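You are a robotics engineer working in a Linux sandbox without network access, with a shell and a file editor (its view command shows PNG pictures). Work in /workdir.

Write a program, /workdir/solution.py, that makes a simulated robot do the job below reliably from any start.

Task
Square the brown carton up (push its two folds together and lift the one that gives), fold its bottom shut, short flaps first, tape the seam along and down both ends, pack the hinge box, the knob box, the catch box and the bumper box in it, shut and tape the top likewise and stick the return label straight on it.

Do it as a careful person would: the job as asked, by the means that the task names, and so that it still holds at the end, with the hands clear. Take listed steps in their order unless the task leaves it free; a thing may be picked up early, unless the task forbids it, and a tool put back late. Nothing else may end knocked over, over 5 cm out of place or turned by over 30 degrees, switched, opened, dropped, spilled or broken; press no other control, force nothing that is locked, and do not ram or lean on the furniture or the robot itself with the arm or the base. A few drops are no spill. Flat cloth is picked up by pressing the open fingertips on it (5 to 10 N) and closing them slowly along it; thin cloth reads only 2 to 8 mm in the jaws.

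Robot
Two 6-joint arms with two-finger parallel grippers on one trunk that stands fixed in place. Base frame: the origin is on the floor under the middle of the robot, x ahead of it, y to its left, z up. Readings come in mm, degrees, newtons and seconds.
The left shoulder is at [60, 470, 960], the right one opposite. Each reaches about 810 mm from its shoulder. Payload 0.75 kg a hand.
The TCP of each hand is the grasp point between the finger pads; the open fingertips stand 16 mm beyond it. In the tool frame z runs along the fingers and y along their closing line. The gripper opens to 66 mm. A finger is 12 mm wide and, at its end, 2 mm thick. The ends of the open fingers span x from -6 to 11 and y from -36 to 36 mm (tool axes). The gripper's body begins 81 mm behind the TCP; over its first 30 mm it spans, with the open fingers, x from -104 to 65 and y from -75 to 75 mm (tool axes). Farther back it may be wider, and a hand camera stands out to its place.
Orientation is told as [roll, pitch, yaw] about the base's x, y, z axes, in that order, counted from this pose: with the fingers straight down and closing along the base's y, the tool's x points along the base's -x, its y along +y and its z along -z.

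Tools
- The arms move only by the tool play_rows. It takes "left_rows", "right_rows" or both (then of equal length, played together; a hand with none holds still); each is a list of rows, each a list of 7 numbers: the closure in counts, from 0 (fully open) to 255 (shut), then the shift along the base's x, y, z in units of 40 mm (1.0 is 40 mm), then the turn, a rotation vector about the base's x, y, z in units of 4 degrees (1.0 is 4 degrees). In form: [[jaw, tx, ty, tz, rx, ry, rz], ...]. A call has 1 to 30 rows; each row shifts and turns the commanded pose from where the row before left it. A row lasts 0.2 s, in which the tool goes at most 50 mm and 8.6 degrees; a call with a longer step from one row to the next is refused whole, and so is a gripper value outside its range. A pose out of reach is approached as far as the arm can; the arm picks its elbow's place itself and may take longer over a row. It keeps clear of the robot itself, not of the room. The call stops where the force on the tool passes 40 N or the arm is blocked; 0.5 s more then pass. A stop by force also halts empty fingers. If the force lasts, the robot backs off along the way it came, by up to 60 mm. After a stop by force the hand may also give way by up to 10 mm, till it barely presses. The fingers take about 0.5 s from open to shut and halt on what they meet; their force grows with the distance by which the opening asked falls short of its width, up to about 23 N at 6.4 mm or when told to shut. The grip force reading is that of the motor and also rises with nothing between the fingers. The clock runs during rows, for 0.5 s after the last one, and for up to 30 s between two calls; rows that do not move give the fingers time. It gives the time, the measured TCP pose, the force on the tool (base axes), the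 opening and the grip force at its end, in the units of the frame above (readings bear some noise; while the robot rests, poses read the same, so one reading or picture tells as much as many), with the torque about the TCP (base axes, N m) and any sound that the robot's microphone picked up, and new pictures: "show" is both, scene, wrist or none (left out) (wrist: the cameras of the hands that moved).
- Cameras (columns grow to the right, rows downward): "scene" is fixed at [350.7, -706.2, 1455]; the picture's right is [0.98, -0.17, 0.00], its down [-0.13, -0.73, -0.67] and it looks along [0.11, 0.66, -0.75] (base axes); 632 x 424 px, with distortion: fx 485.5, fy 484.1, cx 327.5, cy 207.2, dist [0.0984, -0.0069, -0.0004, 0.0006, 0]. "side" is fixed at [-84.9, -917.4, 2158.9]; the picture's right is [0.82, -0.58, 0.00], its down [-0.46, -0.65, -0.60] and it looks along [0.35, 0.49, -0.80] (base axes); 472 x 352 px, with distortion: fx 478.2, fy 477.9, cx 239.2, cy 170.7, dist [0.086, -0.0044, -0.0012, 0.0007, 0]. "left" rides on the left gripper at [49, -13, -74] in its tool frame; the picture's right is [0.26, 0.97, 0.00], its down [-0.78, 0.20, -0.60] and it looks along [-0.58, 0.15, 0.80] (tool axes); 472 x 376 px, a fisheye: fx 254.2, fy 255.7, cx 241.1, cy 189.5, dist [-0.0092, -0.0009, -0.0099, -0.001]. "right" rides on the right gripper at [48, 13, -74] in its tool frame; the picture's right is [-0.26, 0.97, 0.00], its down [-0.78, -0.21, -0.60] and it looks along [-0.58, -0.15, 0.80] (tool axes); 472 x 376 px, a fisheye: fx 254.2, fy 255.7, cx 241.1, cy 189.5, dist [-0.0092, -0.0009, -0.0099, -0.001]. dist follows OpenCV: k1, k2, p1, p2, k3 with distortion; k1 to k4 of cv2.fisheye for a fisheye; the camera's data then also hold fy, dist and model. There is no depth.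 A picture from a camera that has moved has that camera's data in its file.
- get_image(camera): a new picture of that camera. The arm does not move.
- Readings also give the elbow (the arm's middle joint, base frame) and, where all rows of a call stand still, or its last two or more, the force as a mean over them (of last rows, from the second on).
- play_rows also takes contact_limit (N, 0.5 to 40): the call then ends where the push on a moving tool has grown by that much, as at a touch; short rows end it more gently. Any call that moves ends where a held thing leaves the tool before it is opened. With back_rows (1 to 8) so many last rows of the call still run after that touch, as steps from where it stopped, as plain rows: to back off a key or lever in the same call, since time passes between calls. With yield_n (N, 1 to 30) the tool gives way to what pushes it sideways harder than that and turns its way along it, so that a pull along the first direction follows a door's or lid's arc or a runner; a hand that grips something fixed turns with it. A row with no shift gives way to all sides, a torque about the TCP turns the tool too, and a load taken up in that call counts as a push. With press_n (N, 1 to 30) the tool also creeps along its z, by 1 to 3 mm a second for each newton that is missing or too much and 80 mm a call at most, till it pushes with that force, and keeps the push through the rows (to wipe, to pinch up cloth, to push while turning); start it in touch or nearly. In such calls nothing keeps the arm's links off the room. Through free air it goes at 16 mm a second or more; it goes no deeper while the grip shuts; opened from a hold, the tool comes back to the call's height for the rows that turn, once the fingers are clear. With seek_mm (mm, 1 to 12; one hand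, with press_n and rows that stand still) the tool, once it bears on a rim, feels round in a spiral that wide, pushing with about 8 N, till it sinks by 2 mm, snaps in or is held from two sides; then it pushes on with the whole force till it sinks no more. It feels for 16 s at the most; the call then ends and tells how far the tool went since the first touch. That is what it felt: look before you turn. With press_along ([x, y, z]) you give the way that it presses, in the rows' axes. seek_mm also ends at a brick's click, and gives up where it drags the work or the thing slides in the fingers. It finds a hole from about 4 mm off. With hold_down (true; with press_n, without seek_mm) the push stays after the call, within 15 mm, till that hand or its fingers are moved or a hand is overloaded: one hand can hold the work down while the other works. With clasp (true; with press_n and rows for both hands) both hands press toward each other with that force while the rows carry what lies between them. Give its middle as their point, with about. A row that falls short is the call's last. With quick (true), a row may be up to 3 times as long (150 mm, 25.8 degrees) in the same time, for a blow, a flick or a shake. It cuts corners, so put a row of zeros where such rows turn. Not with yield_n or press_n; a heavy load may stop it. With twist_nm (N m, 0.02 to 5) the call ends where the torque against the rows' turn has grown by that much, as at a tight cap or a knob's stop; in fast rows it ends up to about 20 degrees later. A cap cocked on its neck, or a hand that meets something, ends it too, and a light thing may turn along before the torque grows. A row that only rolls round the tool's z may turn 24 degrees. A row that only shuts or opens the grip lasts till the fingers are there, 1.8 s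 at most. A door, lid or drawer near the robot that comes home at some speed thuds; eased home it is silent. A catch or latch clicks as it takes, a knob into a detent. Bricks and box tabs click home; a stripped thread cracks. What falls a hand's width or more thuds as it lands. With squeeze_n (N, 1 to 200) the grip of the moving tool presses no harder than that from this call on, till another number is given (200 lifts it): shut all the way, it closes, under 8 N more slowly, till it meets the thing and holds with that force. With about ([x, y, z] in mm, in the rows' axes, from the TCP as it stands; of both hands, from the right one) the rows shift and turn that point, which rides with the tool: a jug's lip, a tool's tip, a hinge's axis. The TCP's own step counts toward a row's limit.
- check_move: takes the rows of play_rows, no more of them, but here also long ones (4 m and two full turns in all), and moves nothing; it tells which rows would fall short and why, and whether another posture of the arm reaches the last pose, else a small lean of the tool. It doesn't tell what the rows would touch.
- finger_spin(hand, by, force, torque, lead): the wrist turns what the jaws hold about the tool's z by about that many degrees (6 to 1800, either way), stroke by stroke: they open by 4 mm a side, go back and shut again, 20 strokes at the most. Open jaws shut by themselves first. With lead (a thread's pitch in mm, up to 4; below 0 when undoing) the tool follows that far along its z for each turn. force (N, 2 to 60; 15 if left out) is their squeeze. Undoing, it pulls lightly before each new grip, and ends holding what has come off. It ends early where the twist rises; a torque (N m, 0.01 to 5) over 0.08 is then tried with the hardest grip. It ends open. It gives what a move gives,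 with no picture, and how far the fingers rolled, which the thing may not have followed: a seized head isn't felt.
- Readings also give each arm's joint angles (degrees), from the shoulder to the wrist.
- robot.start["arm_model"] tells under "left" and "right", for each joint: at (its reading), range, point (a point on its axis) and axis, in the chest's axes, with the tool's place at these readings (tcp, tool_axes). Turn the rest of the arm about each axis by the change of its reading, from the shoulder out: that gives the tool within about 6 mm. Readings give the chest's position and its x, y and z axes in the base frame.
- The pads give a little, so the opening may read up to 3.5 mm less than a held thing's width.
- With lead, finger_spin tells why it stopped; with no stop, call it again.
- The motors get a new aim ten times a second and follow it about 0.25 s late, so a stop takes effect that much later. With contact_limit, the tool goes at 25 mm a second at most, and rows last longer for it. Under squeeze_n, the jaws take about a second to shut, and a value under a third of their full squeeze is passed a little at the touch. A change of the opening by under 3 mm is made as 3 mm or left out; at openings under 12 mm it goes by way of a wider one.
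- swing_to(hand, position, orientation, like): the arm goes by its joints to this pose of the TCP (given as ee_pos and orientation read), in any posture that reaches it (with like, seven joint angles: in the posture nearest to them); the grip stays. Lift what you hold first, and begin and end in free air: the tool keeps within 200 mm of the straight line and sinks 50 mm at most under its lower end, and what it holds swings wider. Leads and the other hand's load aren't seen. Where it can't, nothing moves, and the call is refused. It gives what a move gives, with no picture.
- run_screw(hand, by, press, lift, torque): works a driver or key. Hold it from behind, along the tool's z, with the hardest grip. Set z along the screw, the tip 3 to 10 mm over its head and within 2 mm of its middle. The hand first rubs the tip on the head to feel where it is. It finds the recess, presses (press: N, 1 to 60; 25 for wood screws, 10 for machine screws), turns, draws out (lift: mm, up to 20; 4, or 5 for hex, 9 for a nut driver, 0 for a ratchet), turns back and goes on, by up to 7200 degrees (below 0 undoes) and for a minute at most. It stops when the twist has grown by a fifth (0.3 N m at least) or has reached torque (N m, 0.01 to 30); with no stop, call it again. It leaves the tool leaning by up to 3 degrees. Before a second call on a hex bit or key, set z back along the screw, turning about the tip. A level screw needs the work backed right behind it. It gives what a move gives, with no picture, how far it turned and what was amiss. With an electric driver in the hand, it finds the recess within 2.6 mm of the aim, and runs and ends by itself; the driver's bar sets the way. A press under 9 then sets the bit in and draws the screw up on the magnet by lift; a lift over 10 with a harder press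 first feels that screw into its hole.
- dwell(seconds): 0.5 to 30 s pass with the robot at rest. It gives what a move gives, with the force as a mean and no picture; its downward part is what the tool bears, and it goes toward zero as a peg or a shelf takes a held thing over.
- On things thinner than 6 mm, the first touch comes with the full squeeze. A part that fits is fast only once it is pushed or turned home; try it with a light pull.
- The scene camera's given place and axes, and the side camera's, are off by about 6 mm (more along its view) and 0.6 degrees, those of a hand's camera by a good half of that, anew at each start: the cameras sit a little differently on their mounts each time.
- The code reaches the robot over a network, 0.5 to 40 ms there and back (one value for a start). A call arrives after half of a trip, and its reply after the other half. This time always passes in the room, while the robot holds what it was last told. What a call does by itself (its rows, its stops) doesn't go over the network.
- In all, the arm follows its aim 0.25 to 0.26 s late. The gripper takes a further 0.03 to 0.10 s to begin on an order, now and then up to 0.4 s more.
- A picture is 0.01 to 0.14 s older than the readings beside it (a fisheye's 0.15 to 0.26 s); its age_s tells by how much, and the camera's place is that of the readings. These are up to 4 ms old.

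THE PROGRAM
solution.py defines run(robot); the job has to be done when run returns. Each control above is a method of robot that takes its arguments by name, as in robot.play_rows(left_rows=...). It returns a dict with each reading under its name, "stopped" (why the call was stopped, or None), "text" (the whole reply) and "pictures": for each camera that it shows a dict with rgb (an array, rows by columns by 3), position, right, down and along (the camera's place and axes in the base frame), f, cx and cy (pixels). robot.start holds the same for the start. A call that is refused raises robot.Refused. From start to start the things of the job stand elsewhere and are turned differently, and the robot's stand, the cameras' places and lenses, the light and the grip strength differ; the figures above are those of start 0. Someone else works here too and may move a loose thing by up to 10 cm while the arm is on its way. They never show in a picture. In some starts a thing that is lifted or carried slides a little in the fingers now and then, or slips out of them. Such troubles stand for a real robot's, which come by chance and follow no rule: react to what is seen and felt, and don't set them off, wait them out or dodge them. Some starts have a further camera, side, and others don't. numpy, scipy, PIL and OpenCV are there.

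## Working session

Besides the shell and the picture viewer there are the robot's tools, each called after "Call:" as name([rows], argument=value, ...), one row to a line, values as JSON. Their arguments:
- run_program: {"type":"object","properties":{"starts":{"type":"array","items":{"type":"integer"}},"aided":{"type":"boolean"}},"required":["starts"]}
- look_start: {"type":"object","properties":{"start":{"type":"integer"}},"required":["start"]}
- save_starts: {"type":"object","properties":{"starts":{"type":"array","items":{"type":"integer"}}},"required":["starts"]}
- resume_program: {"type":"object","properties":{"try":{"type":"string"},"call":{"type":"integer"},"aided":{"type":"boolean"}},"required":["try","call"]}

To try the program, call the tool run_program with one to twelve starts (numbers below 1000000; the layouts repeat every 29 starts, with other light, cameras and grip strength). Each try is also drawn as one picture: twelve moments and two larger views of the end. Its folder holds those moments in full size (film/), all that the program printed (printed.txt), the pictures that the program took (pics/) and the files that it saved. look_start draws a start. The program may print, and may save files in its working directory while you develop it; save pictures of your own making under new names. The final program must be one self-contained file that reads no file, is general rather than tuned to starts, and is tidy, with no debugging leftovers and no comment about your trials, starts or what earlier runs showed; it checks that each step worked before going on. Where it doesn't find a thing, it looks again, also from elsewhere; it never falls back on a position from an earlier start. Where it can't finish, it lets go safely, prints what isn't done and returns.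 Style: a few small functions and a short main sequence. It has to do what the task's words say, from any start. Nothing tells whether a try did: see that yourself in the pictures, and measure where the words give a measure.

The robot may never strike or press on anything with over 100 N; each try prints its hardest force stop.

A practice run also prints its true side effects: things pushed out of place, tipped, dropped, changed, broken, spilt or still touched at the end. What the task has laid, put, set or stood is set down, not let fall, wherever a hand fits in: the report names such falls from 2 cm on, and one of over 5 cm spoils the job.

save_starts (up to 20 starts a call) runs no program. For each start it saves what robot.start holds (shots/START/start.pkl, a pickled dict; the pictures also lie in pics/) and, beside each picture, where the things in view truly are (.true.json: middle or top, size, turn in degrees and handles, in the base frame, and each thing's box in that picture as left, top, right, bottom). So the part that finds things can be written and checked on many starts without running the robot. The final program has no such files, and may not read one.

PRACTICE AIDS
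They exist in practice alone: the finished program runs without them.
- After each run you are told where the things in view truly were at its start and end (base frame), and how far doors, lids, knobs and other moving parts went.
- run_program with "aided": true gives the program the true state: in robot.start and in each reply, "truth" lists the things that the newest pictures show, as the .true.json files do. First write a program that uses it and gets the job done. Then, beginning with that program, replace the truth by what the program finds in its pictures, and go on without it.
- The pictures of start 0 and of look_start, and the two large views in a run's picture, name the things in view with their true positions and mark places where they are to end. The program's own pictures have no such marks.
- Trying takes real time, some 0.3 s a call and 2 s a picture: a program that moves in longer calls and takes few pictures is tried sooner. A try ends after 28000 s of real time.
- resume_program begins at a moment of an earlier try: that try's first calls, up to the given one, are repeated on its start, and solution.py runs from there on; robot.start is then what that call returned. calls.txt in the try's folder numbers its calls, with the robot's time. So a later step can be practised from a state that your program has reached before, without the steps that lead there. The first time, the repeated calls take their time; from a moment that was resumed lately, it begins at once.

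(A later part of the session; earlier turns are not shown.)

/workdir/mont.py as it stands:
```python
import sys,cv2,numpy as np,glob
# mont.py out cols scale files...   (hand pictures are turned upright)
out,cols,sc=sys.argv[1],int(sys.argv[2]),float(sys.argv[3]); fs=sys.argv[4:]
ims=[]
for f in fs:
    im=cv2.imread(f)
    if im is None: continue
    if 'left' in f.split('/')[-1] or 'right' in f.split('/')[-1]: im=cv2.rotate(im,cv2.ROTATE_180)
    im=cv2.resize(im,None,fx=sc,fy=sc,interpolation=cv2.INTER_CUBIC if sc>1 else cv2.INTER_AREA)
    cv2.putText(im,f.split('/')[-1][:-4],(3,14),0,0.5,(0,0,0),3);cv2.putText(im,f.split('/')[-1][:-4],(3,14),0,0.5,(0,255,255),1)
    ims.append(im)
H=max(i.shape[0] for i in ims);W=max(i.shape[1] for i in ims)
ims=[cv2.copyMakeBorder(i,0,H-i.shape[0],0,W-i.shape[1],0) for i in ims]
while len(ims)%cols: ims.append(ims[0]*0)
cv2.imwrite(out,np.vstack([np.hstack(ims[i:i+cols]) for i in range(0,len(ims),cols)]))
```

```bash
cd /workdir; sed -n 80,200p d/hooks.py; cat tq.py; cat lg.sh; python3 tq.py 111 0 8 10
```

```text
        G = Rotation.from_rotvec(r).as_matrix(); ext = np.abs(G[2]) @ vec(307, 125, 58)
        return np.r_[G @ vec(-93.5, -17.5, 0) - (h - c), 10 * (G[:, 1] - y), np.degrees(np.arccos(G[2, 2])) - g['tilt'], 0.5 * (ext - (g['foot_top_z'][1] - g['foot_top_z'][0]))]
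    x = unit(c - h); y0 = unit(y - (y @ x) * x)
    G = Rotation.from_rotvec(least_squares(res, Rotation.from_matrix(np.column_stack([x, y0, np.cross(x, y0)]) @ turn(UP, -10.6)).as_rotvec()).x).as_matrix()
    return c + G @ vec(141.5, -51, 0), G
def gun_tell(job, tag=''):
    LAST['gy'] = np.sign(tool(0, 0)[:, 1] @ vec(0, 1, 0)); g = gun_true(job); F = job.carton
    if not g: return say('   ', tag, 'no gun')
    try: T = _upright(); T = Frame(*T[:2], wrap(T[2], -45, 180))
    except Exception: T = F
    B = np.array([T.u, T.v, UP]); x, z = B @ g[1][:, 0], B @ g[1][:, 2]; p, R = job.right.pose
    say(f'   {tag} #{CALLS[0]} tr', fm(T.of(g[0]) - F.size[2] * UP), 'p%.0f s%.0f y%.0f' % (np.degrees(np.arctan2(-x[0], -x[2])), np.degrees(np.arcsin(z[2])), np.degrees(np.arctan2(-z[0], z[1]))),
        'h', fm((g[0] - p) @ R), 'g', fm((g[0] - p) @ g[1]), 'a%.0f' % np.degrees(np.arctan2(*(g[1][:, 0] @ R)[::2])), 'F', fm(B @ job.right.force), 'w%.0f' % job.right.width)
watch('take_gun', 'put_gun')
DETAIL, GUN = [0], [0]
def gun_look(job, tag):
    if DETAIL[0] or GUN[0]: job.look('right'); gun_tell(job, tag)
watch('lay_tape')
watch('lay_down')
watch('open_wide', 'pack_box')
def inbox(job, name, tag):
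    if not DETAIL[0]: return
    job.look('right'); F = job.carton
    try: T = _upright(); T = Frame(*T[:2], wrap(T[2], -45, 180))
    except Exception: T = F
    h = job.right
    say(f'   {tag} #{CALLS[0]} tip', fm(F.of(h.tip())), 'e', fm(F.of(h.pose[0]) - F.of(h.aim[0])), 'w%.0f' % h.width, 'dF', fm(F.of(T.c)[:2]), '%.0f' % (T.yaw - F.yaw),
        *[f"{n[0]}:{fm(T.of(vec(*t['centre'])) - BOXES[n][2] / 2 * UP)} y{wrap(t['yaw'] - T.yaw - 90, 0, 180):.0f}" + (f" t{t['tilt']}" if t['tilt'] else '') for n in BOXES for t in [NOW.get(n + ' box')] if t and abs(T.of(vec(*t['centre']))[:2]).max() < 115],
        *[f"{n[0]}={t['now']:.0f}" for n, t in NOW.items() if 'top flap' in n and abs(t['now']) > 3])
watch('lay_label', 'take_label')
def label_tell(job, tag, F, cams=('left', 'right')):
    if not DETAIL[0] and not GUN[0]: return
    job.look(*cams[:1]); t = NOW.get('return label')
    if cams[1:]: job.look(*cams[1:]); t = NOW.get('return label') or t
    h = job.left
    say(f'   {tag} #{CALLS[0]} tip', fm(F.of(h.tip())), 'e', fm(F.of(h.pose[0]) - F.of(h.aim[0])), 'w%.1f' % h.width, 'F', fm(F.of(h.force + F.c)),
        t and ('label', fm(F.of(vec(*t['centre']))), 'y%.0f t%s' % (t['yaw'] - F.yaw, t.get('tilt')), t.get('size'), t.get('foot_top_z')))
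import sys,glob,re
for D in sorted(glob.glob('runs/'+sys.argv[1]+'*'),key=lambda d:int(d.split('start')[1])):
    if len(sys.argv)>2 and D.split('start')[1] not in sys.argv[2:]: continue
    row=[]; print('==',D[5:])
    for l in open(D+'/log.txt'):
        m=re.match(r' +([-0-9,]+) (\S*) rd (\S+) #(\d+) tr (\S+) .* a(-?\d+) F \S+ w(\d+)',l)
        if m:
            a=m[1].split(','); h=m[2].replace('rip','r').replace('snap','S')
            if len(a)>3 or h or a[0]=='144': row.append(f"{a[0]},{a[1]}>{m[5]}{h}")
        elif l.startswith('[lay_tape]') : print('  ',l.split()[1],' '.join(row)); row=[]
        elif 'FAILED lay_tape' in l: row.append('FAIL '+l[18:60].strip())
        elif l.startswith('   tape'): print('      ',[min(map(int,p.split(','))) for p in l[8:].split('|')])
#!/bin/bash
# lg.sh RUNDIRGLOB : compact log
cd /workdir; for D in runs/$1*; do echo "== $D"; sed 's/ [Kflr][bt]f=9[0-9]//g; s/ (the readings are from after the stop)//; s/; the commanded pose is now.*//; s/ inside:.*//; s/the force on the tool passed its limit/force/; s/stopped in //' $D/log.txt | grep -v '^\[step\|^== ' | cut -c1-${W:-150}; grep -A30 Traceback $D/printed.txt | tail -5 | cut -c1-200; ln -sfn /workdir/$D/pics /workdir/P; done
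== 111_start0
   #184 -126,-38>-125,6,-39r -126,-24>-126,3,-24r -126,-11>-126,2,-11r -105,14>-103,10,13r -66,14>-67,10,13r 90,14>94,7,13rrr 144,0>148,6,2 126,-22>127,-9,-35r 126,-49>127,-11,-64r
       [65, 84, 29]
   #472 -126,-38>-124,-6,-41rSrSrSr -126,-24>-126,-10,-29 -126,-6>-124,-10,-12 -105,14>-103,-2,14Sr FAIL the tape broke
   #530 -126,-38>-126,-6,-42rSrSr -126,-24>-125,-9,-28 -126,-7>-126,-9,-14 -105,14>-102,3,13Sr FAIL the tape broke
   #586 -126,-38>-127,-9,-43rSr -126,-24>-126,-9,-29 -126,-7>-126,-10,-12 -105,14>-102,-2,13Sr FAIL the tape broke
== 111_start8
   #190 -126,-38>-125,1,-44r -126,-24>-126,-3,-31r -126,-9>-126,-4,-14 -105,14>-103,5,13r -66,14>-70,4,13r 90,14>96,4,13rrr 144,0>146,3,2 126,-22>126,-17,-36r 126,-49>127,-16,-66
       [57, 84, 23]
   #475 -126,-38>-124,-10,-45r -126,-24>-125,-12,-32 -126,-7>-124,-12,-16 -105,14>-103,1,13Sr FAIL the tape broke
   #529 -126,-38>-126,-7,-45r -126,-24>-127,-9,-33 -126,-7>-125,-11,-17 -105,14>-103,-0,13Sr FAIL the tape broke
   #583 -126,-38>-125,-6,-44rSr -126,-24>-126,-10,-31 -126,-9>-126,-9,-20 -105,14>-103,-1,13Sr FAIL the tape broke
== 111_start10
   #207 -126,-38>-122,2,-40r -126,-24>-121,3,-25r -126,-9>-122,0,-11r FAIL the tape gun is not seen in the fingers
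       [-3, 91, 0]
   #265 -126,-38>-122,6,-36r -126,-24>-121,2,-22 -126,-14>-123,1,-12r FAIL the tape gun is not seen in the fingers
       [-1, 90, -1]
   #336 -126,-38>-123,9,-32r -126,-24>-124,4,-19r -126,-15>-123,4,-9 -126,26>-127,27,29r FAIL the tape gun is not seen in the fingers
```

```bash
cd /workdir; python3 tq.py 111 1 2 3 4 5 6 7 9 11; grep -h 'held ' runs/111_start10/log.txt runs/111_start11/log.txt | head -40
```

```text
== 111_start1
   #168 -126,-38>-125,3,-41r -126,-24>-125,2,-27r -126,-7>-125,3,-8r -105,14>-100,5,13r -66,14>-67,5,12r 90,14>91,6,13rrr 144,0>142,5,-0 126,-22>125,-2,-24rr 126,-49>126,-2,-53r
       [54, 89, 27]
   #491 -126,-38>-126,-3,-40rSr -126,-24>-125,-5,-26r -126,-9>-126,-7,-13 -105,14>-105,-2,13r -66,14>-67,-4,13r 90,14>90,1,13rrr 144,0>147,-1,-5r 126,-22>126,-4,-21rr 126,-49>126,-1,-48r
       [61, 84, 34]
== 111_start2
   #196 -126,-38>-124,8,-39r -126,-24>-124,6,-27r -126,-8>-125,7,-10r -105,14>-104,-1,13r -66,14>-67,-3,14r 90,14>92,-4,13rrr 144,0>145,-5,3 126,-22>126,-8,-20rr 126,-49>126,-6,-51r
       [36, 87, 22]
== 111_start3
   #195 -126,-38>-125,0,-42r -126,-24>-126,-2,-30r -126,-6>-127,-2,-12r -105,14>-108,1,12r -66,14>-82,5,13r 90,14>83,5,13rrr 144,0>144,1,-5r 126,-22>126,1,-29r 126,-49>126,4,-58r
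       [43, 81, 35]
   #503 -126,-38>-126,-6,-35rSr -126,-24>-125,-10,-27 -126,-10>-125,-12,-16 -105,14>-104,-2,13r -66,14>-68,-2,13r 90,14>95,8,13rrr 144,0>151,8,-1 126,-22>126,7,-30r 126,-49>126,4,-61rSr
       [43, 80, 41]
== 111_start4
   #227 -126,-38>-126,11,-38r -126,-24>-126,8,-24 -126,-10>-124,8,-9r -105,14>-106,1,13r -66,14>-73,5,13r 90,14>86,6,13rrr 144,0>145,4,-0r 126,-22>126,-1,-24rr 126,-49>126,-2,-54r
       [27, 89, 25]
== 111_start5
   #242 -126,-38>-125,9,-28r -126,-24>-125,10,-9r -126,-19>-126,11,-4 -105,14>-126,6,-4 -95,14>-125,7,-1 FAIL the roller does not get over the carton's
   #306 -126,-38>-125,3,-37r -126,-24>-126,3,-20 -126,-10>-125,1,-5r FAIL a move was stopped: out of reach
== 111_start6
   #187 -126,-38>-126,2,-42r -126,-24>-125,1,-28r -126,-12>-126,-1,-16r -105,14>-105,6,13r -66,14>-74,5,13r 90,14>89,5,13rrr 144,0>150,1,-3 126,-22>125,-9,-22r 126,-49>124,-9,-54r
       [40, 84, 28]
== 111_start7
   #183 -126,-38>-125,10,-31r -126,-24>-126,6,-19 -126,-17>-125,8,-11r -105,14>-105,7,13r -66,14>-67,5,13r 90,14>101,5,13rrr 144,0>147,6,4 126,-22>125,-0,-30r 126,-49>126,0,-59r
       [35, 88, 24]
   #490 -126,-38>-125,-1,-45rSr -126,-24>-125,-3,-30r -126,-7>-125,-5,-11r -105,14>-102,8,13r -66,14>-67,2,13r 90,14>93,13,13rrr 144,0>146,8,-2 126,-22>126,-1,-30r 126,-49>126,-1,-59rSr
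       [45, 85, 33]
== 111_start9
   #230 -126,-38>-127,8,-39r -126,-24>-126,4,-26r -126,-11>-127,5,-13r -105,14>-106,4,13r -66,14>-73,3,13r 90,14>90,5,13rrr 144,0>143,3,-0r 126,-22>126,2,-30r 126,-49>126,-1,-58r
       [37, 85, 30]
   #533 -126,-38>-125,-0,-42rSr -126,-24>-126,-4,-29r -126,-9>-125,-5,-15 -105,14>-104,2,13r -66,14>-69,-2,13r 90,14>87,8,13rrr 144,0>145,5,-3r 126,-22>126,-5,-27r 126,-49>126,-1,-55rSr
       [22, 82, 35]
== 111_start11
   #153 -126,-38>-125,8,-40r -126,-24>-125,6,-26r -126,-9>-125,5,-10r FAIL the tape gun is not seen in the fingers
   #203 -126,-38>-125,6,-40r -126,-24>-125,5,-26r -126,-8>-125,4,-11r FAIL the tape gun is not seen in the fingers
   #278 -126,-38>-125,6,-41r -126,-24>-125,3,-27r -126,-8>-126,4,-11r -105,14>-107,-1,13r -66,14>-70,-3,13r 90,14>89,1,13rrr 144,0>144,-4,1 126,-22>125,-3,-19r 126,-49>126,0,-51r
       [37, 89, 30]
   #590 -126,-38>-124,-3,-38rSr -126,-24>-125,-4,-26 -126,-10>-125,-4,-11 -105,14>-103,-3,13r -66,14>-67,-3,13r 90,14>92,6,13rrr 144,0>148,1,-4 126,-22>127,0,-21r 126,-49>127,-1,-50r 142,-44>153,5,-59Sr
       [44, 85, 35]
   held 8.0,-6.1,-3.6,-0.2 0.84/57 253,-33,-3 a44
   held 0.4,-0.1,-0.4,-0.1 0.83/55 253,-33,-3 a44
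   held 4.0,-4.8,-8.3,0.4 0.64/30 257,-33,-8 a36
   held 7.0,-3.4,-3.2,-0.4 0.87/68 252,-33,-0 a45
   held 0.3,-1.2,0.2,0.1 0.85/61 252,-33,-2 a45
   held 4.0,-5.1,-6.5,-0.1 0.75/37 256,-33,-7 a39
   held 9.8,-6.2,-4.5,-0.8 0.92/69 255,-33,-3 a44
   held 0.8,-2.8,-0.7,0.2 0.87/61 256,-33,-6 a43
   held 2.7,-2.2,-7.2,0.9 0.58/33 258,-33,-8 a36
   held 2.5,-1.5,-1.7,-0.4 0.81/74 247,-33,1 a46
   held 0.0,-1.5,0.2,0.1 0.84/72 247,-33,-0 a46
   held 3.9,-0.3,-3.1,1.3 0.78/46 251,-33,-0 a43
   held -0.5,-2.4,-1.7,-0.3 0.82/74 244,-33,1 a46
   held 0.7,-1.4,-0.2,0.1 0.76/69 245,-33,-1 a46
   held 3.7,0.1,-2.6,1.2 0.77/49 249,-33,-1 a43
   held -1.5,-2.2,-1.6,-0.3 0.85/74 243,-33,1 a46
   held -0.2,-1.4,-0.3,-0.1 0.82/71 243,-33,-1 a46
   held 4.5,-1.3,-3.3,1.5 0.82/52 248,-33,-2 a43
   held 1.7,1.3,-0.2,-1.8 0.93/82 249,-33,-1 a43
   held 3.2,-2.1,-3.6,-0.7 0.80/73 248,-33,1 a44
   held 0.1,-1.7,-0.8,0.0 0.86/74 248,-33,-1 a44
   held 4.3,0.5,-1.7,1.8 0.80/50 253,-33,-0 a42
   held 1.2,0.4,-0.1,-1.9 0.91/70 254,-33,0 a42
```

```bash
cd /workdir; grep -n -B16 -A8 'FAILED lay_tape' runs/111_start10/log.txt | cut -c1-170 | head -34; echo; grep -n -A22 -m1 'held' runs/111_start0/log.txt | cut -c1-150 | sed -n '4,12p'; grep -n -B14 -m1 'FAILED lay_tape' runs/111_start0/log.txt | cut -c1-150
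```

```text
25-[step] #149 t=294  lw=87 carton:313,-122,866 y-50 t90 inside:371,-72,911 y-50
26-[fold_short_flaps] #162 t=325  lbf=104 lw=87 rbf=105 carton:314,-124,866 y-49 t90 inside:372,-74,911 y-49
27-  #169 !! hands (6, 4) slack (11, 'r', 6)
28-  #171 !! hands (10, 0) slack (13, 'r', 0)
29-[fold_long_flaps] #171 t=348  Kbf=53 fbf=53 lbf=97 lw=87 rbf=97 carton:312,-126,866 y-50 t90 inside:371,-76,911 y-50
30-[take_gun] #183 t=370  Kbf=53 fbf=53 lbf=97 lw=87 carton:312,-126,866 y-50 t90 inside:371,-76,911 y-50
31-   held 8.0,-6.1,-3.6,-0.2 0.84/57 253,-33,-3 a44
32-  #194 !! hands (82, 4) slack (0, 'r', 2)
33-   held 0.4,-0.1,-0.4,-0.1 0.83/55 253,-33,-3 a44
34-   -145,-50,-12  rd -145,0,-54 #198 tr -139,9,-52 p-13 s0 y-1 h 175,-32,180 g 251,-29,-5 a43 F 6,-6,-8 w22
35-   -126,-38,-12,6 rip rd -90,0,-25 #200 tr -122,2,-40 p-10 s-0 y-3 h 182,9,178 g 252,-30,-5 a44 F 3,-8,-11 w24
36-   -126,-24,-12,8 rip rd -83,3,-8 #202 tr -121,3,-25 p-10 s-0 y-3 h 183,15,176 g 252,-29,-6 a45 F -0,-4,-7 w25
37-  #203 !! hands (99, 0) slack (0, 'r', 0)
38-   -126,-9,-12,8 rip rd -80,2,8 #204 tr -122,0,-11 p-10 s-1 y-3 h 184,18,176 g 253,-28,-6 a45 F -7,1,-2 w25
39-   -126,26,-5  rd -129,1,27 #206 tr -131,25,22 p-4 s5 y-3 h 167,-24,196 g 257,-29,-7 a39 F -9,10,3 w22
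40-   held 4.0,-4.8,-8.3,0.4 0.64/30 257,-33,-8 a36
41:  FAILED lay_tape the tape gun is not seen in the fingers
42-[lay_tape] #207 t=406  Kbf=90 fbf=90 lbf=97 rbf=97 rw=87 carton:313,-126,866 y-50 t90 inside:371,-76,911 y-50
43-  #208 !! hands (99, 0) slack (-30, 'r', 0)
44-  #208 leave_carton:4 {'right hand out of reach, approached as far as the arm can': 'row 2 (row 2: the arm is stretched; short by 4.0 mm and 2.0 degrees)'}
45-  REACH ['leave_carton:4', 'tape:18'] [48.3, 52.9, 0.0, 42.0, 46.3, 55.1, -61.4] [77.0, 35.1, 0.0, 17.0, -24.3, 93.2, 25.3]
46-  #209 hang_gun:3 {'heard': 'snap, rip, snap'}
47-[put_gun] #215 t=429  Kbf=90 fbf=90 lbf=97 rbf=97 rw=87 carton:312,-126,866 y-50 t90 inside:371,-76,911 y-50
48-Trying again: a move was stopped: out of reach.
49-   tape 7,43,-1,-1,-0,0,-0,0,-0,0,-3 | 94,95,91,92 | -0,0,0,-0
50-[take_gun] #237 t=464  Kbf=90 fbf=90 lbf=97 lw=87 carton:313,-109,866 y-46 t90 inside:369,-56,911 y-46
51-   held 7.0,-3.4,-3.2,-0.4 0.87/68 252,-33,-0 a45
52-   held 0.3,-1.2,0.2,0.1 0.85/61 252,-33,-2 a45
53-   -145,-50,-12  rd -148,4,-51 #252 tr -141,12,-49 p-12 s2 y-2 h 175,-34,178 g 251,-29,-3 a44 F 6,-6,-8 w22
54-   -145,-50,-12  rd -145,0,-59 #254 tr -141,8,-58 p-13 s1 y-1 h 175,-33,179 g 251,-29,-3 a43 F -9,11,0 w22
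55-   -145,-50,-12  rd -143,0,-45 #256 tr -136,8,-44 p-13 s1 y-2 h 176,-33,179 g 251,-29,-3 a44 F 4,-4,-8 w22
56-   -126,-38,-12,6 rip rd -89,3,-20 #258 tr -122,6,-36 p-10 s1 y-3 h 182,10,177 g 252,-30,-4 a45 F 1,-7,-10 w24
57-   -126,-24,-12,8  rd -82,3,-4 #260 tr -121,2,-22 p-10 s1 y-4 h 184,16,174 g 252,-29,-3 a46 F 1,-9,-10 w25
58-   -126,-14,-12,8 rip rd -80,2,8 #262 tr -123,1,-12 p-9 s-0 y-3 h 185,20,173 g 252,-29,-3 a46 F -5,-1,-4 w25

28-   -126,-38,-12,6 rip rd -79,6,-21 #152 tr -125,6,-39 p-9 s-1 y-2 h 194,6,157 g 246,-43,3 a52 F 2,-7,-8 w25
29-   -126,-24,-12,8 rip rd -72,5,-3 #154 tr -126,3,-24 p-8 s-1 y-4 h 195,15,154 g 245,-43,3 a52 F 2,-7,-8 w26
30-   -126,-11,-12,8 rip rd -69,6,11 #156 tr -126,2,-11 p-8 s-2 y-4 h 196,18,152 g 245,-43,4 a53 F 3,-7,-9 w27
31-   -126,26,-5  rd -127,2,22 #158 tr -129,18,20 p-4 s3 y-1 h 183,-40,169 g 249,-43,1 a47 F -2,2,-7 w22
32-   held 6.1,-3.0,-1.8,1.5 0.79/73 253,-33,0 a49
33-   -105,23,2  rd -106,-1,19 #161 tr -101,12,22 p1 s1 y-0 h 182,-41,170 g 249,-43,-1 a47 F -6,9,2 w22
34-   -105,23,2  rd -105,-2,21 #163 tr -101,10,25 p1 s1 y-1 h 182,-41,170 g 249,-43,-1 a47 F 0,-1,-7 w22
35-   -105,14,5,0,9 rip rd -109,-0,9 #165 tr -103,10,13 p5 s0 y-1 h 183,-42,169 g 249,-42,-2 a47 F -4,6,7 w22
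36-   -66,14,6,0,9 rip rd -72,-0,10 #167 tr -67,10,13 p6 s-0 y0 h 183,-41,169 g 249,-42,-2 a47 F -3,7,7 w22
85-   held 1.2,1.1,2.6,-0.1 0.79/101 246,-33,4 a51
86-   held 0.3,-0.4,-0.7,-0.2 0.86/106 247,-33,4 a50
87-   -145,-50,-12  rd -143,1,-50 #455 tr -142,3,-46 p-12 s1 y2 h 183,-44,162 g 244,-42,2 a49 F 6,-5,-5 w22
88-  #456 roll:2 {'heard': 'rip, snap, rip, snap, rip, snap, rip'}
89-   -126,-38,-12,6 ripsnapripsnapripsnaprip rd -77,4,-23 #457 tr -124,-6,-41 p-9 s-2 y0 h 196,9,154 g 246,-43,3 a52 F -4,-0,-7 w26
90-   -126,-24,-12,8  rd -71,5,-7 #459 tr -126,-10,-29 p-8 s-3 y-2 h 198,17,150 g 246,-43,3 a53 F -6,1,-8 w27
91-   -126,-6,-12,8  rd -69,4,10 #461 tr -124,-10,-12 p-8 s-3 y-1 h 198,18,152 g 246,-43,3 a53 F -6,0,-8 w27
92-   -126,26,-5  rd -125,-0,22 #463 tr -129,8,18 p-4 s2 y2 h 184,-38,170 g 250,-43,0 a47 F -2,3,-5 w22
93-   held 6.5,-3.0,-2.9,1.1 0.78/78 253,-33,1 a47
94-   -105,23,2  rd -105,-0,18 #466 tr -102,0,21 p2 s-0 y2 h 183,-40,171 g 250,-43,-1 a47 F -4,8,-2 w22
95-   -105,23,2  rd -104,-4,18 #468 tr -101,-5,21 p2 s-1 y2 h 184,-39,169 g 250,-42,-1 a47 F 0,2,-6 w22
96-   -105,23,2  rd -107,1,31 #470 tr -103,1,35 p2 s-0 y2 h 184,-41,169 g 250,-42,-1 a47 F 2,-3,-8 w22
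97-  #471 roll:2 {'heard': 'snap, rip'}
98-   -105,14,5,0,9 snaprip rd -110,3,10 #472 tr -103,-2,14 p5 s-2 y1 h 185,-43,165 g 249,-42,-1 a48 F -3,3,9 w22
99:  FAILED lay_tape the tape broke
```

```bash
cd /workdir; grep -n -B26 -A14 -m1 'FAILED lay_tape' runs/111_start5/log.txt | cut -c1-170
```

```text
31-[stand_up] #149 t=318  lw=90 carton:309,-127,866 y-49 t90 inside:367,-77,911 y-49
32-== 4 shut and tape the bottom
33-[step] #154 t=322  lw=90 carton:309,-127,866 y-49 t90 inside:367,-77,911 y-49
34-  #164 STOP ['fold_short_flaps:14', 'shut:7'] stopped in row 3 (left hand): the held thing left the tool; the commanded pose is now the measured one
35-[fold_short_flaps] #167 t=353  lbf=97 lw=88 rbf=98 carton:308,-126,866 y-49 t90 inside:366,-76,911 y-49
36-  #174 !! hands (6, 4) slack (11, 'r', 6)
37-  #176 !! hands (10, 0) slack (12, 'r', 0)
38-[fold_long_flaps] #176 t=376  Kbf=53 fbf=53 ftf=2 lbf=97 lw=89 rbf=98 carton:303,-132,866 y-48 t90 inside:360,-80,911 y-48
39-[take_gun] #201 t=421  Kbf=53 fbf=53 lbf=97 lw=87 carton:318,-124,866 y-49 t90 inside:376,-74,911 y-49
40-   held 4.7,-5.1,-2.3,-0.1 0.88/100 250,-33,-2 a46
41-   held -0.0,-0.3,-0.2,-0.1 0.85/102 250,-33,-2 a45
42-   -145,-50,-12  rd -144,-4,-54 #216 tr -142,-3,-51 p-12 s-0 y-1 h 178,-36,170 g 246,-36,-5 a45 F 3,-4,-6 w22
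43-   -145,-50,-12  rd -147,5,-42 #218 tr -145,7,-39 p-11 s1 y-0 h 178,-36,171 g 247,-35,-5 a45 F 8,-8,-8 w22
44-   -145,-50,-12  rd -143,-2,-63 #220 tr -141,2,-60 p-12 s0 y-0 h 177,-36,172 g 247,-35,-6 a44 F -10,9,0 w22
45-   -126,-38,-12,6 rip rd -86,3,-16 #222 tr -125,9,-28 p-12 s1 y-2 h 181,-4,174 g 248,-37,-6 a45 F 3,-7,-10 w23
46-   -126,-24,-12,8 rip rd -78,4,4 #224 tr -125,10,-9 p-14 s1 y-2 h 181,-4,174 g 248,-37,-6 a45 F 2,-9,-10 w23
47-   -126,-19,-12,8  rd -78,4,8 #226 tr -126,11,-4 p-13 s1 y-2 h 180,-3,175 g 248,-37,-7 a44 F 2,-8,-10 w23
48-   -126,26,-5  rd -125,2,34 #228 tr -151,10,33 p-3 s1 y-2 h 179,-29,175 g 249,-36,-6 a44 F -5,6,-2 w22
49-   held 2.2,0.5,1.3,2.8 0.75/52 252,-33,-2 a47
50-   -105,23,2  rd -104,-2,28 #231 tr -117,12,31 p1 s2 y-0 h 178,-29,176 g 249,-35,-7 a44 F -6,11,2 w22
51-   -105,23,2  rd -106,-0,23 #233 tr -119,12,26 p1 s2 y-1 h 179,-29,175 g 250,-36,-7 a44 F -6,9,1 w22
52-   -105,14,5,0,9  rd -113,-7,-6 #235 tr -126,6,-4 p5 s-1 y-2 h 180,-28,175 g 250,-36,-8 a44 F -6,10,0 w22
53-   -126,36,-5  rd -128,4,46 #237 tr -138,18,51 p-6 s3 y-1 h 178,-31,175 g 248,-35,-6 a44 F 5,-7,-10 w22
54-   held 0.4,0.1,0.5,-0.6 0.79/52 252,-33,-2 a47
55-   -95,33,2  rd -97,2,34 #240 tr -111,18,37 p2 s3 y0 h 177,-30,176 g 249,-35,-7 a44 F -3,5,-2 w22
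56-   -95,14,5,0,9  rd -110,-10,-3 #242 tr -125,7,-1 p6 s0 y-2 h 178,-28,176 g 249,-35,-8 a43 F -5,9,1 w22
57:  FAILED lay_tape the roller does not get over the carton's edge
58-[lay_tape] #242 t=470  Kbf=90 fbf=90 lbf=97 lw=87 rbf=98 carton:331,-141,866 y-49 t90 inside:389,-90,911 y-49
59-  #243 leave_carton:4 {'heard': 'snap'}
60-[put_gun] #251 t=498  Kbf=53 fbf=53 lbf=97 lw=87 rbf=98 carton:331,-142,866 y-49 t90 inside:389,-91,911 y-49
61-Trying again: the roller does not get over the carton's edge.
62-[take_gun] #281 t=552  Kbf=53 fbf=53 lbf=97 lw=87 carton:319,-124,866 y-49 t90 inside:377,-74,911 y-49
63-   held 8.3,-3.6,-4.0,-0.4 0.90/103 253,-33,-1 a44
64-   held 0.4,-1.6,-1.2,-0.2 0.86/97 254,-33,-2 a43
65-   -145,-50,-12  rd -147,-0,-48 #296 tr -145,5,-44 p-12 s1 y-1 h 170,-37,183 g 250,-36,-6 a42 F 7,-7,-8 w22
66-   -126,-38,-12,6 rip rd -95,1,-25 #298 tr -125,3,-37 p-11 s1 y-2 h 176,-4,185 g 253,-37,-6 a42 F 3,-7,-10 w24
67-   -126,-24,-12,8  rd -86,1,-7 #300 tr -126,3,-20 p-12 s1 y-2 h 176,-2,185 g 253,-37,-5 a42 F 2,-8,-10 w24
68-  #301 !! hands (99, 0) slack (-1, 'r', 0)
69-   -126,-10,-12,8 rip rd -79,0,9 #302 tr -125,1,-5 p-13 s0 y-1 h 177,-3,185 g 254,-36,-4 a43 F -2,-2,-4 w24
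70-   -126,26,-5  rd -123,-4,17 #304 tr -147,4,17 p-4 s0 y-0 h 169,-28,188 g 252,-36,-5 a41 F -8,9,0 w22
71-   held 2.2,0.7,0.3,2.7 0.85/55 256,-33,-1 a43
```

```bash
cd /workdir; sed -n '73,110p' runs/111_start5/log.txt | cut -c1-220
```

```text
  REACH ['roll:2', 'steer:4'] [50.8, 51.4, 0.0, 46.1, 40.0, 50.2, -63.2] [78.3, 43.8, 0.0, 3.7, -30.1, 99.7, 25.1]
  FAILED lay_tape a move was stopped: out of reach
[lay_tape] #306 t=588  Kbf=90 fbf=90 lbf=97 lw=87 rbf=98 carton:330,-135,866 y-50 t90 inside:389,-86,911 y-50
  #307 !! hands (99, 0) slack (-7, 'r', 0)
  #307 leave_carton:4 {'right hand out of reach, approached as far as the arm can': 'row 2 (row 2: the arm is stretched; short by 20.0 mm and 2.0 degrees)'}
  REACH ['leave_carton:4', 'tape:18'] [50.8, 51.4, 0.0, 46.1, 40.0, 50.2, -63.2] [77.9, 38.7, 0.0, 9.1, -29.0, 95.9, 27.5]
  #308 STOP ['hang_gun:3', 'put_gun:6'] stopped in row 24 (right hand): the arm was blocked; the commanded pose is now the measured one
  FAILED put_gun a move was stopped: stopped in row 24 (right hand): the arm was blocked; the commanded pose is now the measured one
[put_gun] #308 t=595  Kbf=89 fbf=89 lbf=97 lw=87 rbf=98 carton:330,-135,866 y-50 t90 inside:389,-86,911 y-50
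Trying again: a move was stopped: stopped in row 24 (right hand): the arm was blocked; the commanded pose is now the measured one.
  #311 !! hands (99, 0) slack (-1, 'r', 0)
  #311 withdraw:6 {'right hand out of reach, approached as far as the arm can': 'row 2 (row 2: joint 3 at its end (1 is at the shoulder); short by 0.0 mm and 0.0 degrees)'}
  REACH ['withdraw:6', 'persist:7'] [49.5, 46.3, 0.0, 51.8, 41.5, 50.3, -65.3] [76.3, 39.9, 0.0, 4.2, -28.6, 102.9, 23.9]
  #312 !! hands (99, 0) slack (-1, 'r', 0)
  #312 withdraw:6 {'right hand out of reach, approached as far as the arm can': 'row 2 (row 2: joint 3 at its end (1 is at the shoulder); short by 0.0 mm and 0.0 degrees)'}
  REACH ['withdraw:6', 'persist:7'] [49.5, 46.3, 0.0, 51.9, 41.5, 50.3, -65.3] [76.3, 39.9, 0.0, 4.1, -28.6, 102.9, 23.9]
  #313 !! hands (99, 0) slack (-1, 'r', 0)
  #313 withdraw:6 {'right hand out of reach, approached as far as the arm can': 'row 4 (row 4: joint 3 at its end (1 is at the shoulder); short by 0.0 mm and 0.0 degrees)'}
  REACH ['withdraw:6', 'persist:7'] [49.5, 46.2, 0.0, 51.9, 41.5, 50.3, -65.3] [76.3, 40.0, 0.0, 4.1, -28.6, 102.9, 23.9]
  #314 !! hands (99, 0) slack (-1, 'r', 0)
  #314 withdraw:6 {'right hand out of reach, approached as far as the arm can': 'row 9 (row 9: joint 3 at its end (1 is at the shoulder); short by 0.0 mm and 0.0 degrees)'}
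  REACH ['withdraw:6', 'persist:7'] [49.5, 46.2, 0.0, 52.0, 41.5, 50.3, -65.3] [76.3, 40.5, 0.0, 3.7, -28.5, 102.9, 23.7]
  #315 !! hands (99, 0) slack (0, 'r', 0)
  #315 withdraw:8 {'heard': 'snap, thud, thud'}
  #316 !! hands (99, 0) slack (-5, 'r', 0)
  #316 withdraw:11 {'heard': 'thud'}
  #317 STOP ['park:3', 'withdraw:13'] stopped in row 17 (right hand): the arm was blocked; the commanded pose is now the measured one
  #338_37 gun  None err False 0.00/0 
  #352_38 gun  None err False 0.00/0 
  #366_39 gun  None err False 0.00/0 
  FAILED take_gun a thing is no longer to be found
[take_gun] #366 t=682  Kbf=45 fbf=51 lbf=97 lw=88 rbf=98 carton:273,-37,866 y-99 t90
Gave up because a thing is no longer to be found. Not done: shut and tape the bottom, turn it over, pack the boxes, shut and tape the top, stick the label on.
```

```bash
cd /workdir; ls runs/111_start5/pics | sed -n '1,400p' | grep png | awk -F_ '{printf "%s_%s ", $1, $2}' | cut -c1-1500; grep -n ' 21[4-9]\| 22[0-9]' runs/111_start5/calls.txt | head -20 | cut -c1-120
```

```text
000_left.png 000_right.png 000_scene.png 000_side.png 002_left.png 003_right.png 006_left.png 007_right.png 009_left.png 010_right.png 013_left.png 014_right.png 015_scene.png 016_side.png 021_left.png 034_left.png 055_left.png 058_left.png 078_left.png 088_left.png 098_left.png 100_left.png 112_right.png 113_scene.png 114_side.png 122_right.png 123_scene.png 124_side.png 130_right.png 131_scene.png 132_side.png 140_right.png 141_scene.png 142_side.png 144_left.png 145_right.png 160_left.png 161_right.png 162_scene.png 163_side.png 165_left.png 166_right.png 167_scene.png 168_side.png 179_left.png 180_right.png 181_scene.png 182_side.png 184_left.png 185_right.png 186_scene.png 187_side.png 198_left.png 199_right.png 200_scene.png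 201_side.png 208_left.png 209_right.png 210_scene.png 211_side.png 222_left.png 223_right.png 224_scene.png 225_side.png 228_right.png 237_right.png 239_left.png 240_scene.png 241_side.png 246_right.png 248_right.png 250_right.png 252_right.png 254_right.png 256_right.png 258_right.png 261_right.png 262_right.png 264_right.png 266_right.png 268_right.png 270_right.png 271_right.png 273_right.png 275_right.png 293_left.png 294_right.png 295_scene.png 296_side.png 306_left.png 307_right.png 308_scene.png 309_side.png 312_right.png 320_right.png 323_left.png 324_scene.png 325_side.png 330_right.png 332_right.png 334_right.png 336_right.png 338_right.png 340_right.png 341_right.png 356_left.png 357_right.png 358_scene.png 359_side.png 369_left.png 370_r
95:95 214.8 s play_rows
96:96 216.1 s play_rows
97:97 219.3 s play_rows
98:98 219.4 s get_image
99:99 219.4 s get_image
100:100 219.6 s get_image
101:101 222.8 s play_rows
102:102 223.9 s play_rows
103:103 226.1 s play_rows
104:104 227.4 s play_rows
```

```bash
cd /workdir; P=runs/111_start5/pics; python3 mont.py v/a.png 3 1.0 $P/239_left.png $P/246_right.png $P/262_right.png $P/240_scene.png $P/256_right.png $P/237_right.png
```

```text
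(no output)
```

View /workdir/v/a.png

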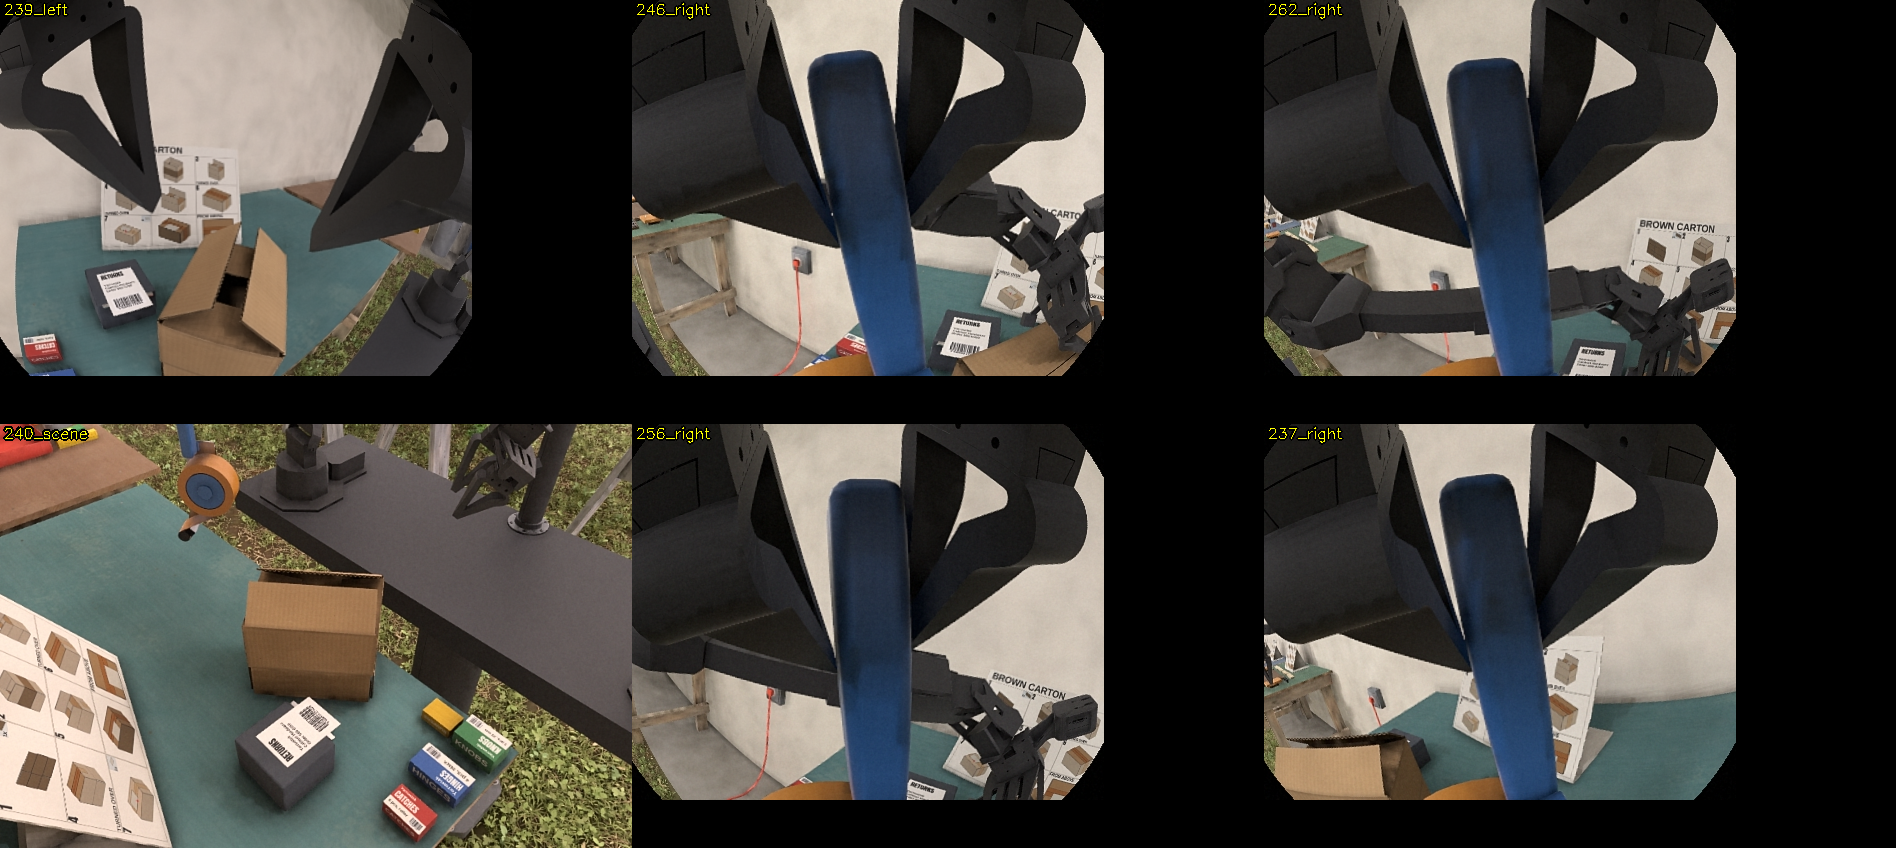

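```bash
cd /workdir; cat vis.py; cat s/1geo.py | sed -n 1,188p
```

```text
import glob,json,pickle,time
exec(''.join(open(f).read() for f in sorted(glob.glob('/workdir/s/[0-8]*.py'))))
from geo import loadpic,start
from geo import truth as shot_truth
np.set_printoptions(precision=1,suppress=True,linewidth=200)
CAM={'left':vec(49,-13,-74),'right':vec(48,13,-74)}
CAX={'left':np.array([[.26,.97,0],[-.78,.2,-.6],[-.58,.15,.8]]),'right':np.array([[-.26,.97,0],[-.78,-.21,-.6],[-.58,-.15,.8]])}
def as_view(n,c,cal):
    c={k:(np.array(x) if isinstance(x,list) else x) for k,x in c.items()}; read=None
    if n in CAM:
        U,_,Vt=np.linalg.svd(np.array([c[k] for k in ('right','down','along')]).T@CAX[n]); R=U@Vt; read=(c['position']-R@CAM[n],R)
    return View(n,c,cal,read)
def load(f,cal): return as_view(f[:-4].split('_')[-1],loadpic(f),cal)
COL=np.uint8([(0,128,128),(30,30,30),(170,120,70),(255,120,0),(255,255,0),(255,0,0),(0,0,255),(0,200,0),(100,130,30),(255,255,255)])
def draw(v,faces,errors=None,paint=False,k=1.5,crop=None):
    im=cv2.resize(COL[v.paint] if paint else np.uint8(v.rgb),None,fx=k,fy=k,interpolation=cv2.INTER_NEAREST if paint else cv2.INTER_CUBIC)
    if faces is not None:
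        px=v.pixels(rim(faces),errors).reshape(-1,2)
        for p in px:
            if abs(p).max()<2000: cv2.circle(im,(int((p[0]+.5)*k),int((p[1]+.5)*k)),1 if k>1.2 else 0,(255,0,255),-1)
        if crop:
            c=np.clip(np.median(px,0)*k-crop/2,0,np.maximum(vec(*im.shape[1::-1])-crop,0)).astype(int); im=im[c[1]:c[1]+crop,c[0]:c[0]+crop]
    return im
def sheet(ims,cols,f='v/a.png'):
    h=max(i.shape[0] for i in ims); w=max(i.shape[1] for i in ims); out=np.zeros((h*-(-len(ims)//cols),w*cols,3),np.uint8)
    for n,i in enumerate(ims): out[n//cols*h:n//cols*h+i.shape[0],n%cols*w:n%cols*w+i.shape[1]]=i
    cv2.imwrite(f,out[:,:,::-1])
def true_flat(T):
    t=T['brown carton back wall']; u=unit(np.cross(UP,t['axis'])); u*=-np.sign(u[1]); c=vec(*t['centre'])-75*u; return vec(*c[:2],bearing(u))
_p=print
exec(open('/workdir/d/dev.py').read()); print=_p; say=_p
np.set_printoptions(precision=1,suppress=True,linewidth=200)
def survey_data(s,run='068'):
    V,K=loads(open(f'/workdir/runs/{run}_start{s}/views.bin','rb').read()); return V,{**shot_truth(s),**K}
"""Erects, packs, tapes and labels the carton. Millimetres, degrees and newtons, in the base frame."""
import re
from contextlib import suppress

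import cv2
import numpy as np
from scipy.linalg import block_diag
from scipy.spatial.transform import Rotation

TABLE = 740.0
UP = np.array([0.0, 0.0, 1.0])
SHOULDER = {"left": np.array([60.0, 470.0, 960.0]), "right": np.array([60.0, -470.0, 960.0])}
STIFFNESS = np.array([78.0, 250, 227, 38, 70, 10])  # N m per radian, from the waist to the wrist
TIP = 16.0
RIM, FLAP = 103, 74  # the height of the carton's walls, and what its open flaps add
OPEN, SHUT = 0, 255
BOXES = {"catch": (70, 44, 28), "bumper": (60, 40, 24), "hinge": (92, 50, 30), "knob": (78, 52, 40)}
BOX_PAINTS = {"catch": ("red", "white"), "bumper": ("yellow", "grass", "white"), "hinge": ("blue", "white"), "knob": ("green", "white")}
FOOTPRINT = np.array([(s, w, 0) for s in np.linspace(-0.5, 0.5, 7) for w in np.linspace(-0.5, 0.5, 5)])


class Failed(Exception):
    pass


# ---------------------------------------------------------------- geometry

def vec(*v):
    return np.array(v, float)


def unit(v):
    return np.asarray(v, float) / np.linalg.norm(v)


def sin(deg):
    return np.sin(np.radians(deg))


def cos(deg):
    return np.cos(np.radians(deg))


def heading(deg):
    return vec(cos(deg), sin(deg), 0)


def bearing(v):
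    return float(np.degrees(np.arctan2(v[1], v[0])))


def wrap(deg, about=0.0, period=360.0):
    return (deg - about + period / 2) % period - period / 2 + about


def spun(degrees):
    return cv2.Rodrigues(np.radians(degrees))[0]


def turn(axis, deg):
    return spun(unit(axis) * deg)


def rotvec(R):
    return Rotation.from_matrix(R).as_rotvec(degrees=True)


def tool(azimuth, tilt, roll=0.0):
    """Tool axes: the fingers lean from straight down by tilt towards azimuth, then roll about themselves."""
    return turn(UP, azimuth) @ turn((0, 1, 0), -tilt) @ np.diag([-1.0, 1, -1]) @ turn(UP, roll)


def at_tip(point, R, *jaw, aside=0.0):
    """The way point that puts the fingertips at a point; with aside, the upper fingertip that far from the middle (lower, if negative)."""
    return (point - TIP * R[:, 2] - np.sign(R[2, 1]) * aside * R[:, 1], R, *jaw)


def jaw_for(width):
    return int(round(SHUT * (1 - width / 66)))


class Frame:
    """A place on the table, and the size of what stands there. Its coordinates are s along u, w along v and z above the table."""

    def __init__(self, x, y, yaw, size=(0, 0, 0)):
        self.c, self.yaw, self.u, self.v = vec(x, y, TABLE), yaw, heading(yaw), heading(yaw + 90)
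        self.pose, self.size = vec(x, y, yaw), vec(*size)

    def at(self, s, w, z):
        return self.c + s * self.u + w * self.v + z * UP

    def of(self, p):
        return (p - self.c) @ np.array([self.u, self.v, UP]).T

    def moved(self, s, w, size=None):
        return Frame(*self.at(s, w, 0)[:2], self.yaw, self.size if size is None else size)

    def towards(self, other, share):
        return Frame(*(self.pose + share * (other.pose - self.pose)), self.size)

    def footprint(self):
        return self.c + FOOTPRINT * self.size @ np.array([self.u, self.v, UP])


def clearance(points, things):
    """How far the points keep from the nearest of some things; negative inside one."""
    gaps = [(abs(F.of(points)) - F.size * (0.5, 0.5, 1)).max(1).min() for F in things]
    return min(gaps, default=99)


def gap(F, things):
    return min(clearance(F.footprint(), things), *(clearance(thing.footprint(), [F]) for thing in things))


# ---------------------------------------------------------------- the arm

def joints(side, p, R):
    """Waist, shoulder, elbow, forearm roll, wrist bend and wrist roll for a TCP pose; the arm is straight if it is too far."""
    w = p - 200 * R[:, 2] - SHOULDER[side]
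    d = np.clip(np.linalg.norm(w), 60, 605.8)
    upper = np.degrees(np.arctan2(np.hypot(w[0], w[1]), w[2]) - np.arccos((305.9 ** 2 + d * d - 300 ** 2) / (2 * 305.9 * d)))
    fore = upper + 180 - np.degrees(np.arccos((305.9 ** 2 + 300 ** 2 - d * d) / (2 * 305.9 * 300)))
    M = tool(bearing(w), 180 - fore).T @ R
    return vec(bearing(w), upper - 11.3, fore - upper + 11.3, bearing(M[:, 2]), bearing((M[2, 2], np.hypot(*M[:2, 2]))), bearing((-M[2, 0], M[2, 1])))


def posed(side, q):
    """The TCP pose for these joint angles."""
    out, upper, fore = heading(q[0]), q[1] + 11.3, q[1] + q[2]
    wrist = SHOULDER[side] + 305.9 * (sin(upper) * out + cos(upper) * UP) + 300 * (sin(fore) * out + cos(fore) * UP)
    R = tool(q[0], 180 - fore) @ turn(UP, q[3]) @ turn((0, 1, 0), q[4]) @ turn(UP, q[5])
    return wrist + 200 * R[:, 2], R


def nudged(side, p, R, change):
    """The pose after the joints have turned a little."""
    q = joints(side, p, R)
    after, R = posed(side, q + change)
    return p + after - posed(side, q)[0], R


def pushing(side, pose, force, torque=None):
    """The way point at which the soft joints, held at the pose, exert a force and a torque about the TCP (or else at the fingertips)."""
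    p, R = pose[:2]
    torque = np.cross(TIP * R[:, 2], force) if torque is None else torque
    loads = [(q - p) @ force + np.radians(rotvec(Q @ R.T)) @ torque for q, Q in (nudged(side, p, R, e) for e in np.eye(6))]
    return (*nudged(side, p, R, 3.283 * vec(*loads) / STIFFNESS), *pose[2:])


def slack(side, p, R, *_):
    """The least that a pose leaves of the joints' ranges, the arm's reach and the way to its stand; negative where it can't be had."""
    q, reach = joints(side, p, R)[1:], 604 - np.linalg.norm(p - 200 * R[:, 2] - SHOULDER[side])
    stand = (p + BODY @ R.T - (195, 1e4, 855)).max(1).min()
    return min(*(q - (-99, -99, -168, 12, -168)), *((68, 175, 168, 122, 168) - q), reach, stand)


def ease(side, path):
    """The least slack along a path; negative where the wrist would have to flip."""
    flips = np.abs(np.diff([joints(side, *w[:2]) for w in path], axis=0)).max(initial=0) > 170
    return min(-50 if flips else 99, *(slack(side, *w) for w in path))


def lattice(x, y, z):
    return np.stack(np.meshgrid(*(np.linspace(a, b, 2 + int((b - a) / 14)) for a, b in (x, y, z))), -1).reshape(-1, 3)


# Points of the hand behind its fingers, in tool axes: finger roots, rail, both cameras and wrist.
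BODY = np.vstack([lattice((-37, 20), (-60, 60), (-75, -52)), lattice((-22, 22), (-75, 75), (-100, -75)), lattice((45, 65), (-26, 26), (-92, -72)),
                  lattice((-104, -55), (-21, 21), (-125, -80)), lattice((-28, 28), (-35, 35), (-215, -100))])
FINGERS = np.array([(x, side * (33 + thick * share), z) for z, thick in ((16, 2), (4, 7), (-8, 13), (-20, 18), (-35, 25))
                    for x in (-7, 11) for side in (-1, 1) for share in (0, 1)], float)
HAND = np.vstack([BODY, FINGERS])


def above(p, R, floor):
    """The pose, raised if need be till all of the hand is that high above the table."""
    return p + max(0, TABLE + floor - p[2] - (HAND @ R[2]).min()) * UP, R


def within_reach(side, p, R):
    """The pose, drawn towards the shoulder if it would stretch the arm."""
    w = p - 200 * R[:, 2] - SHOULDER[side]
    excess = np.hypot(*w[:2]) - np.sqrt(max(598 ** 2 - w[2] ** 2, 0))
    return p - max(excess, 0) * heading(bearing(w)), R


def cloud(p, R, *_):
    return p + HAND @ R.T
```

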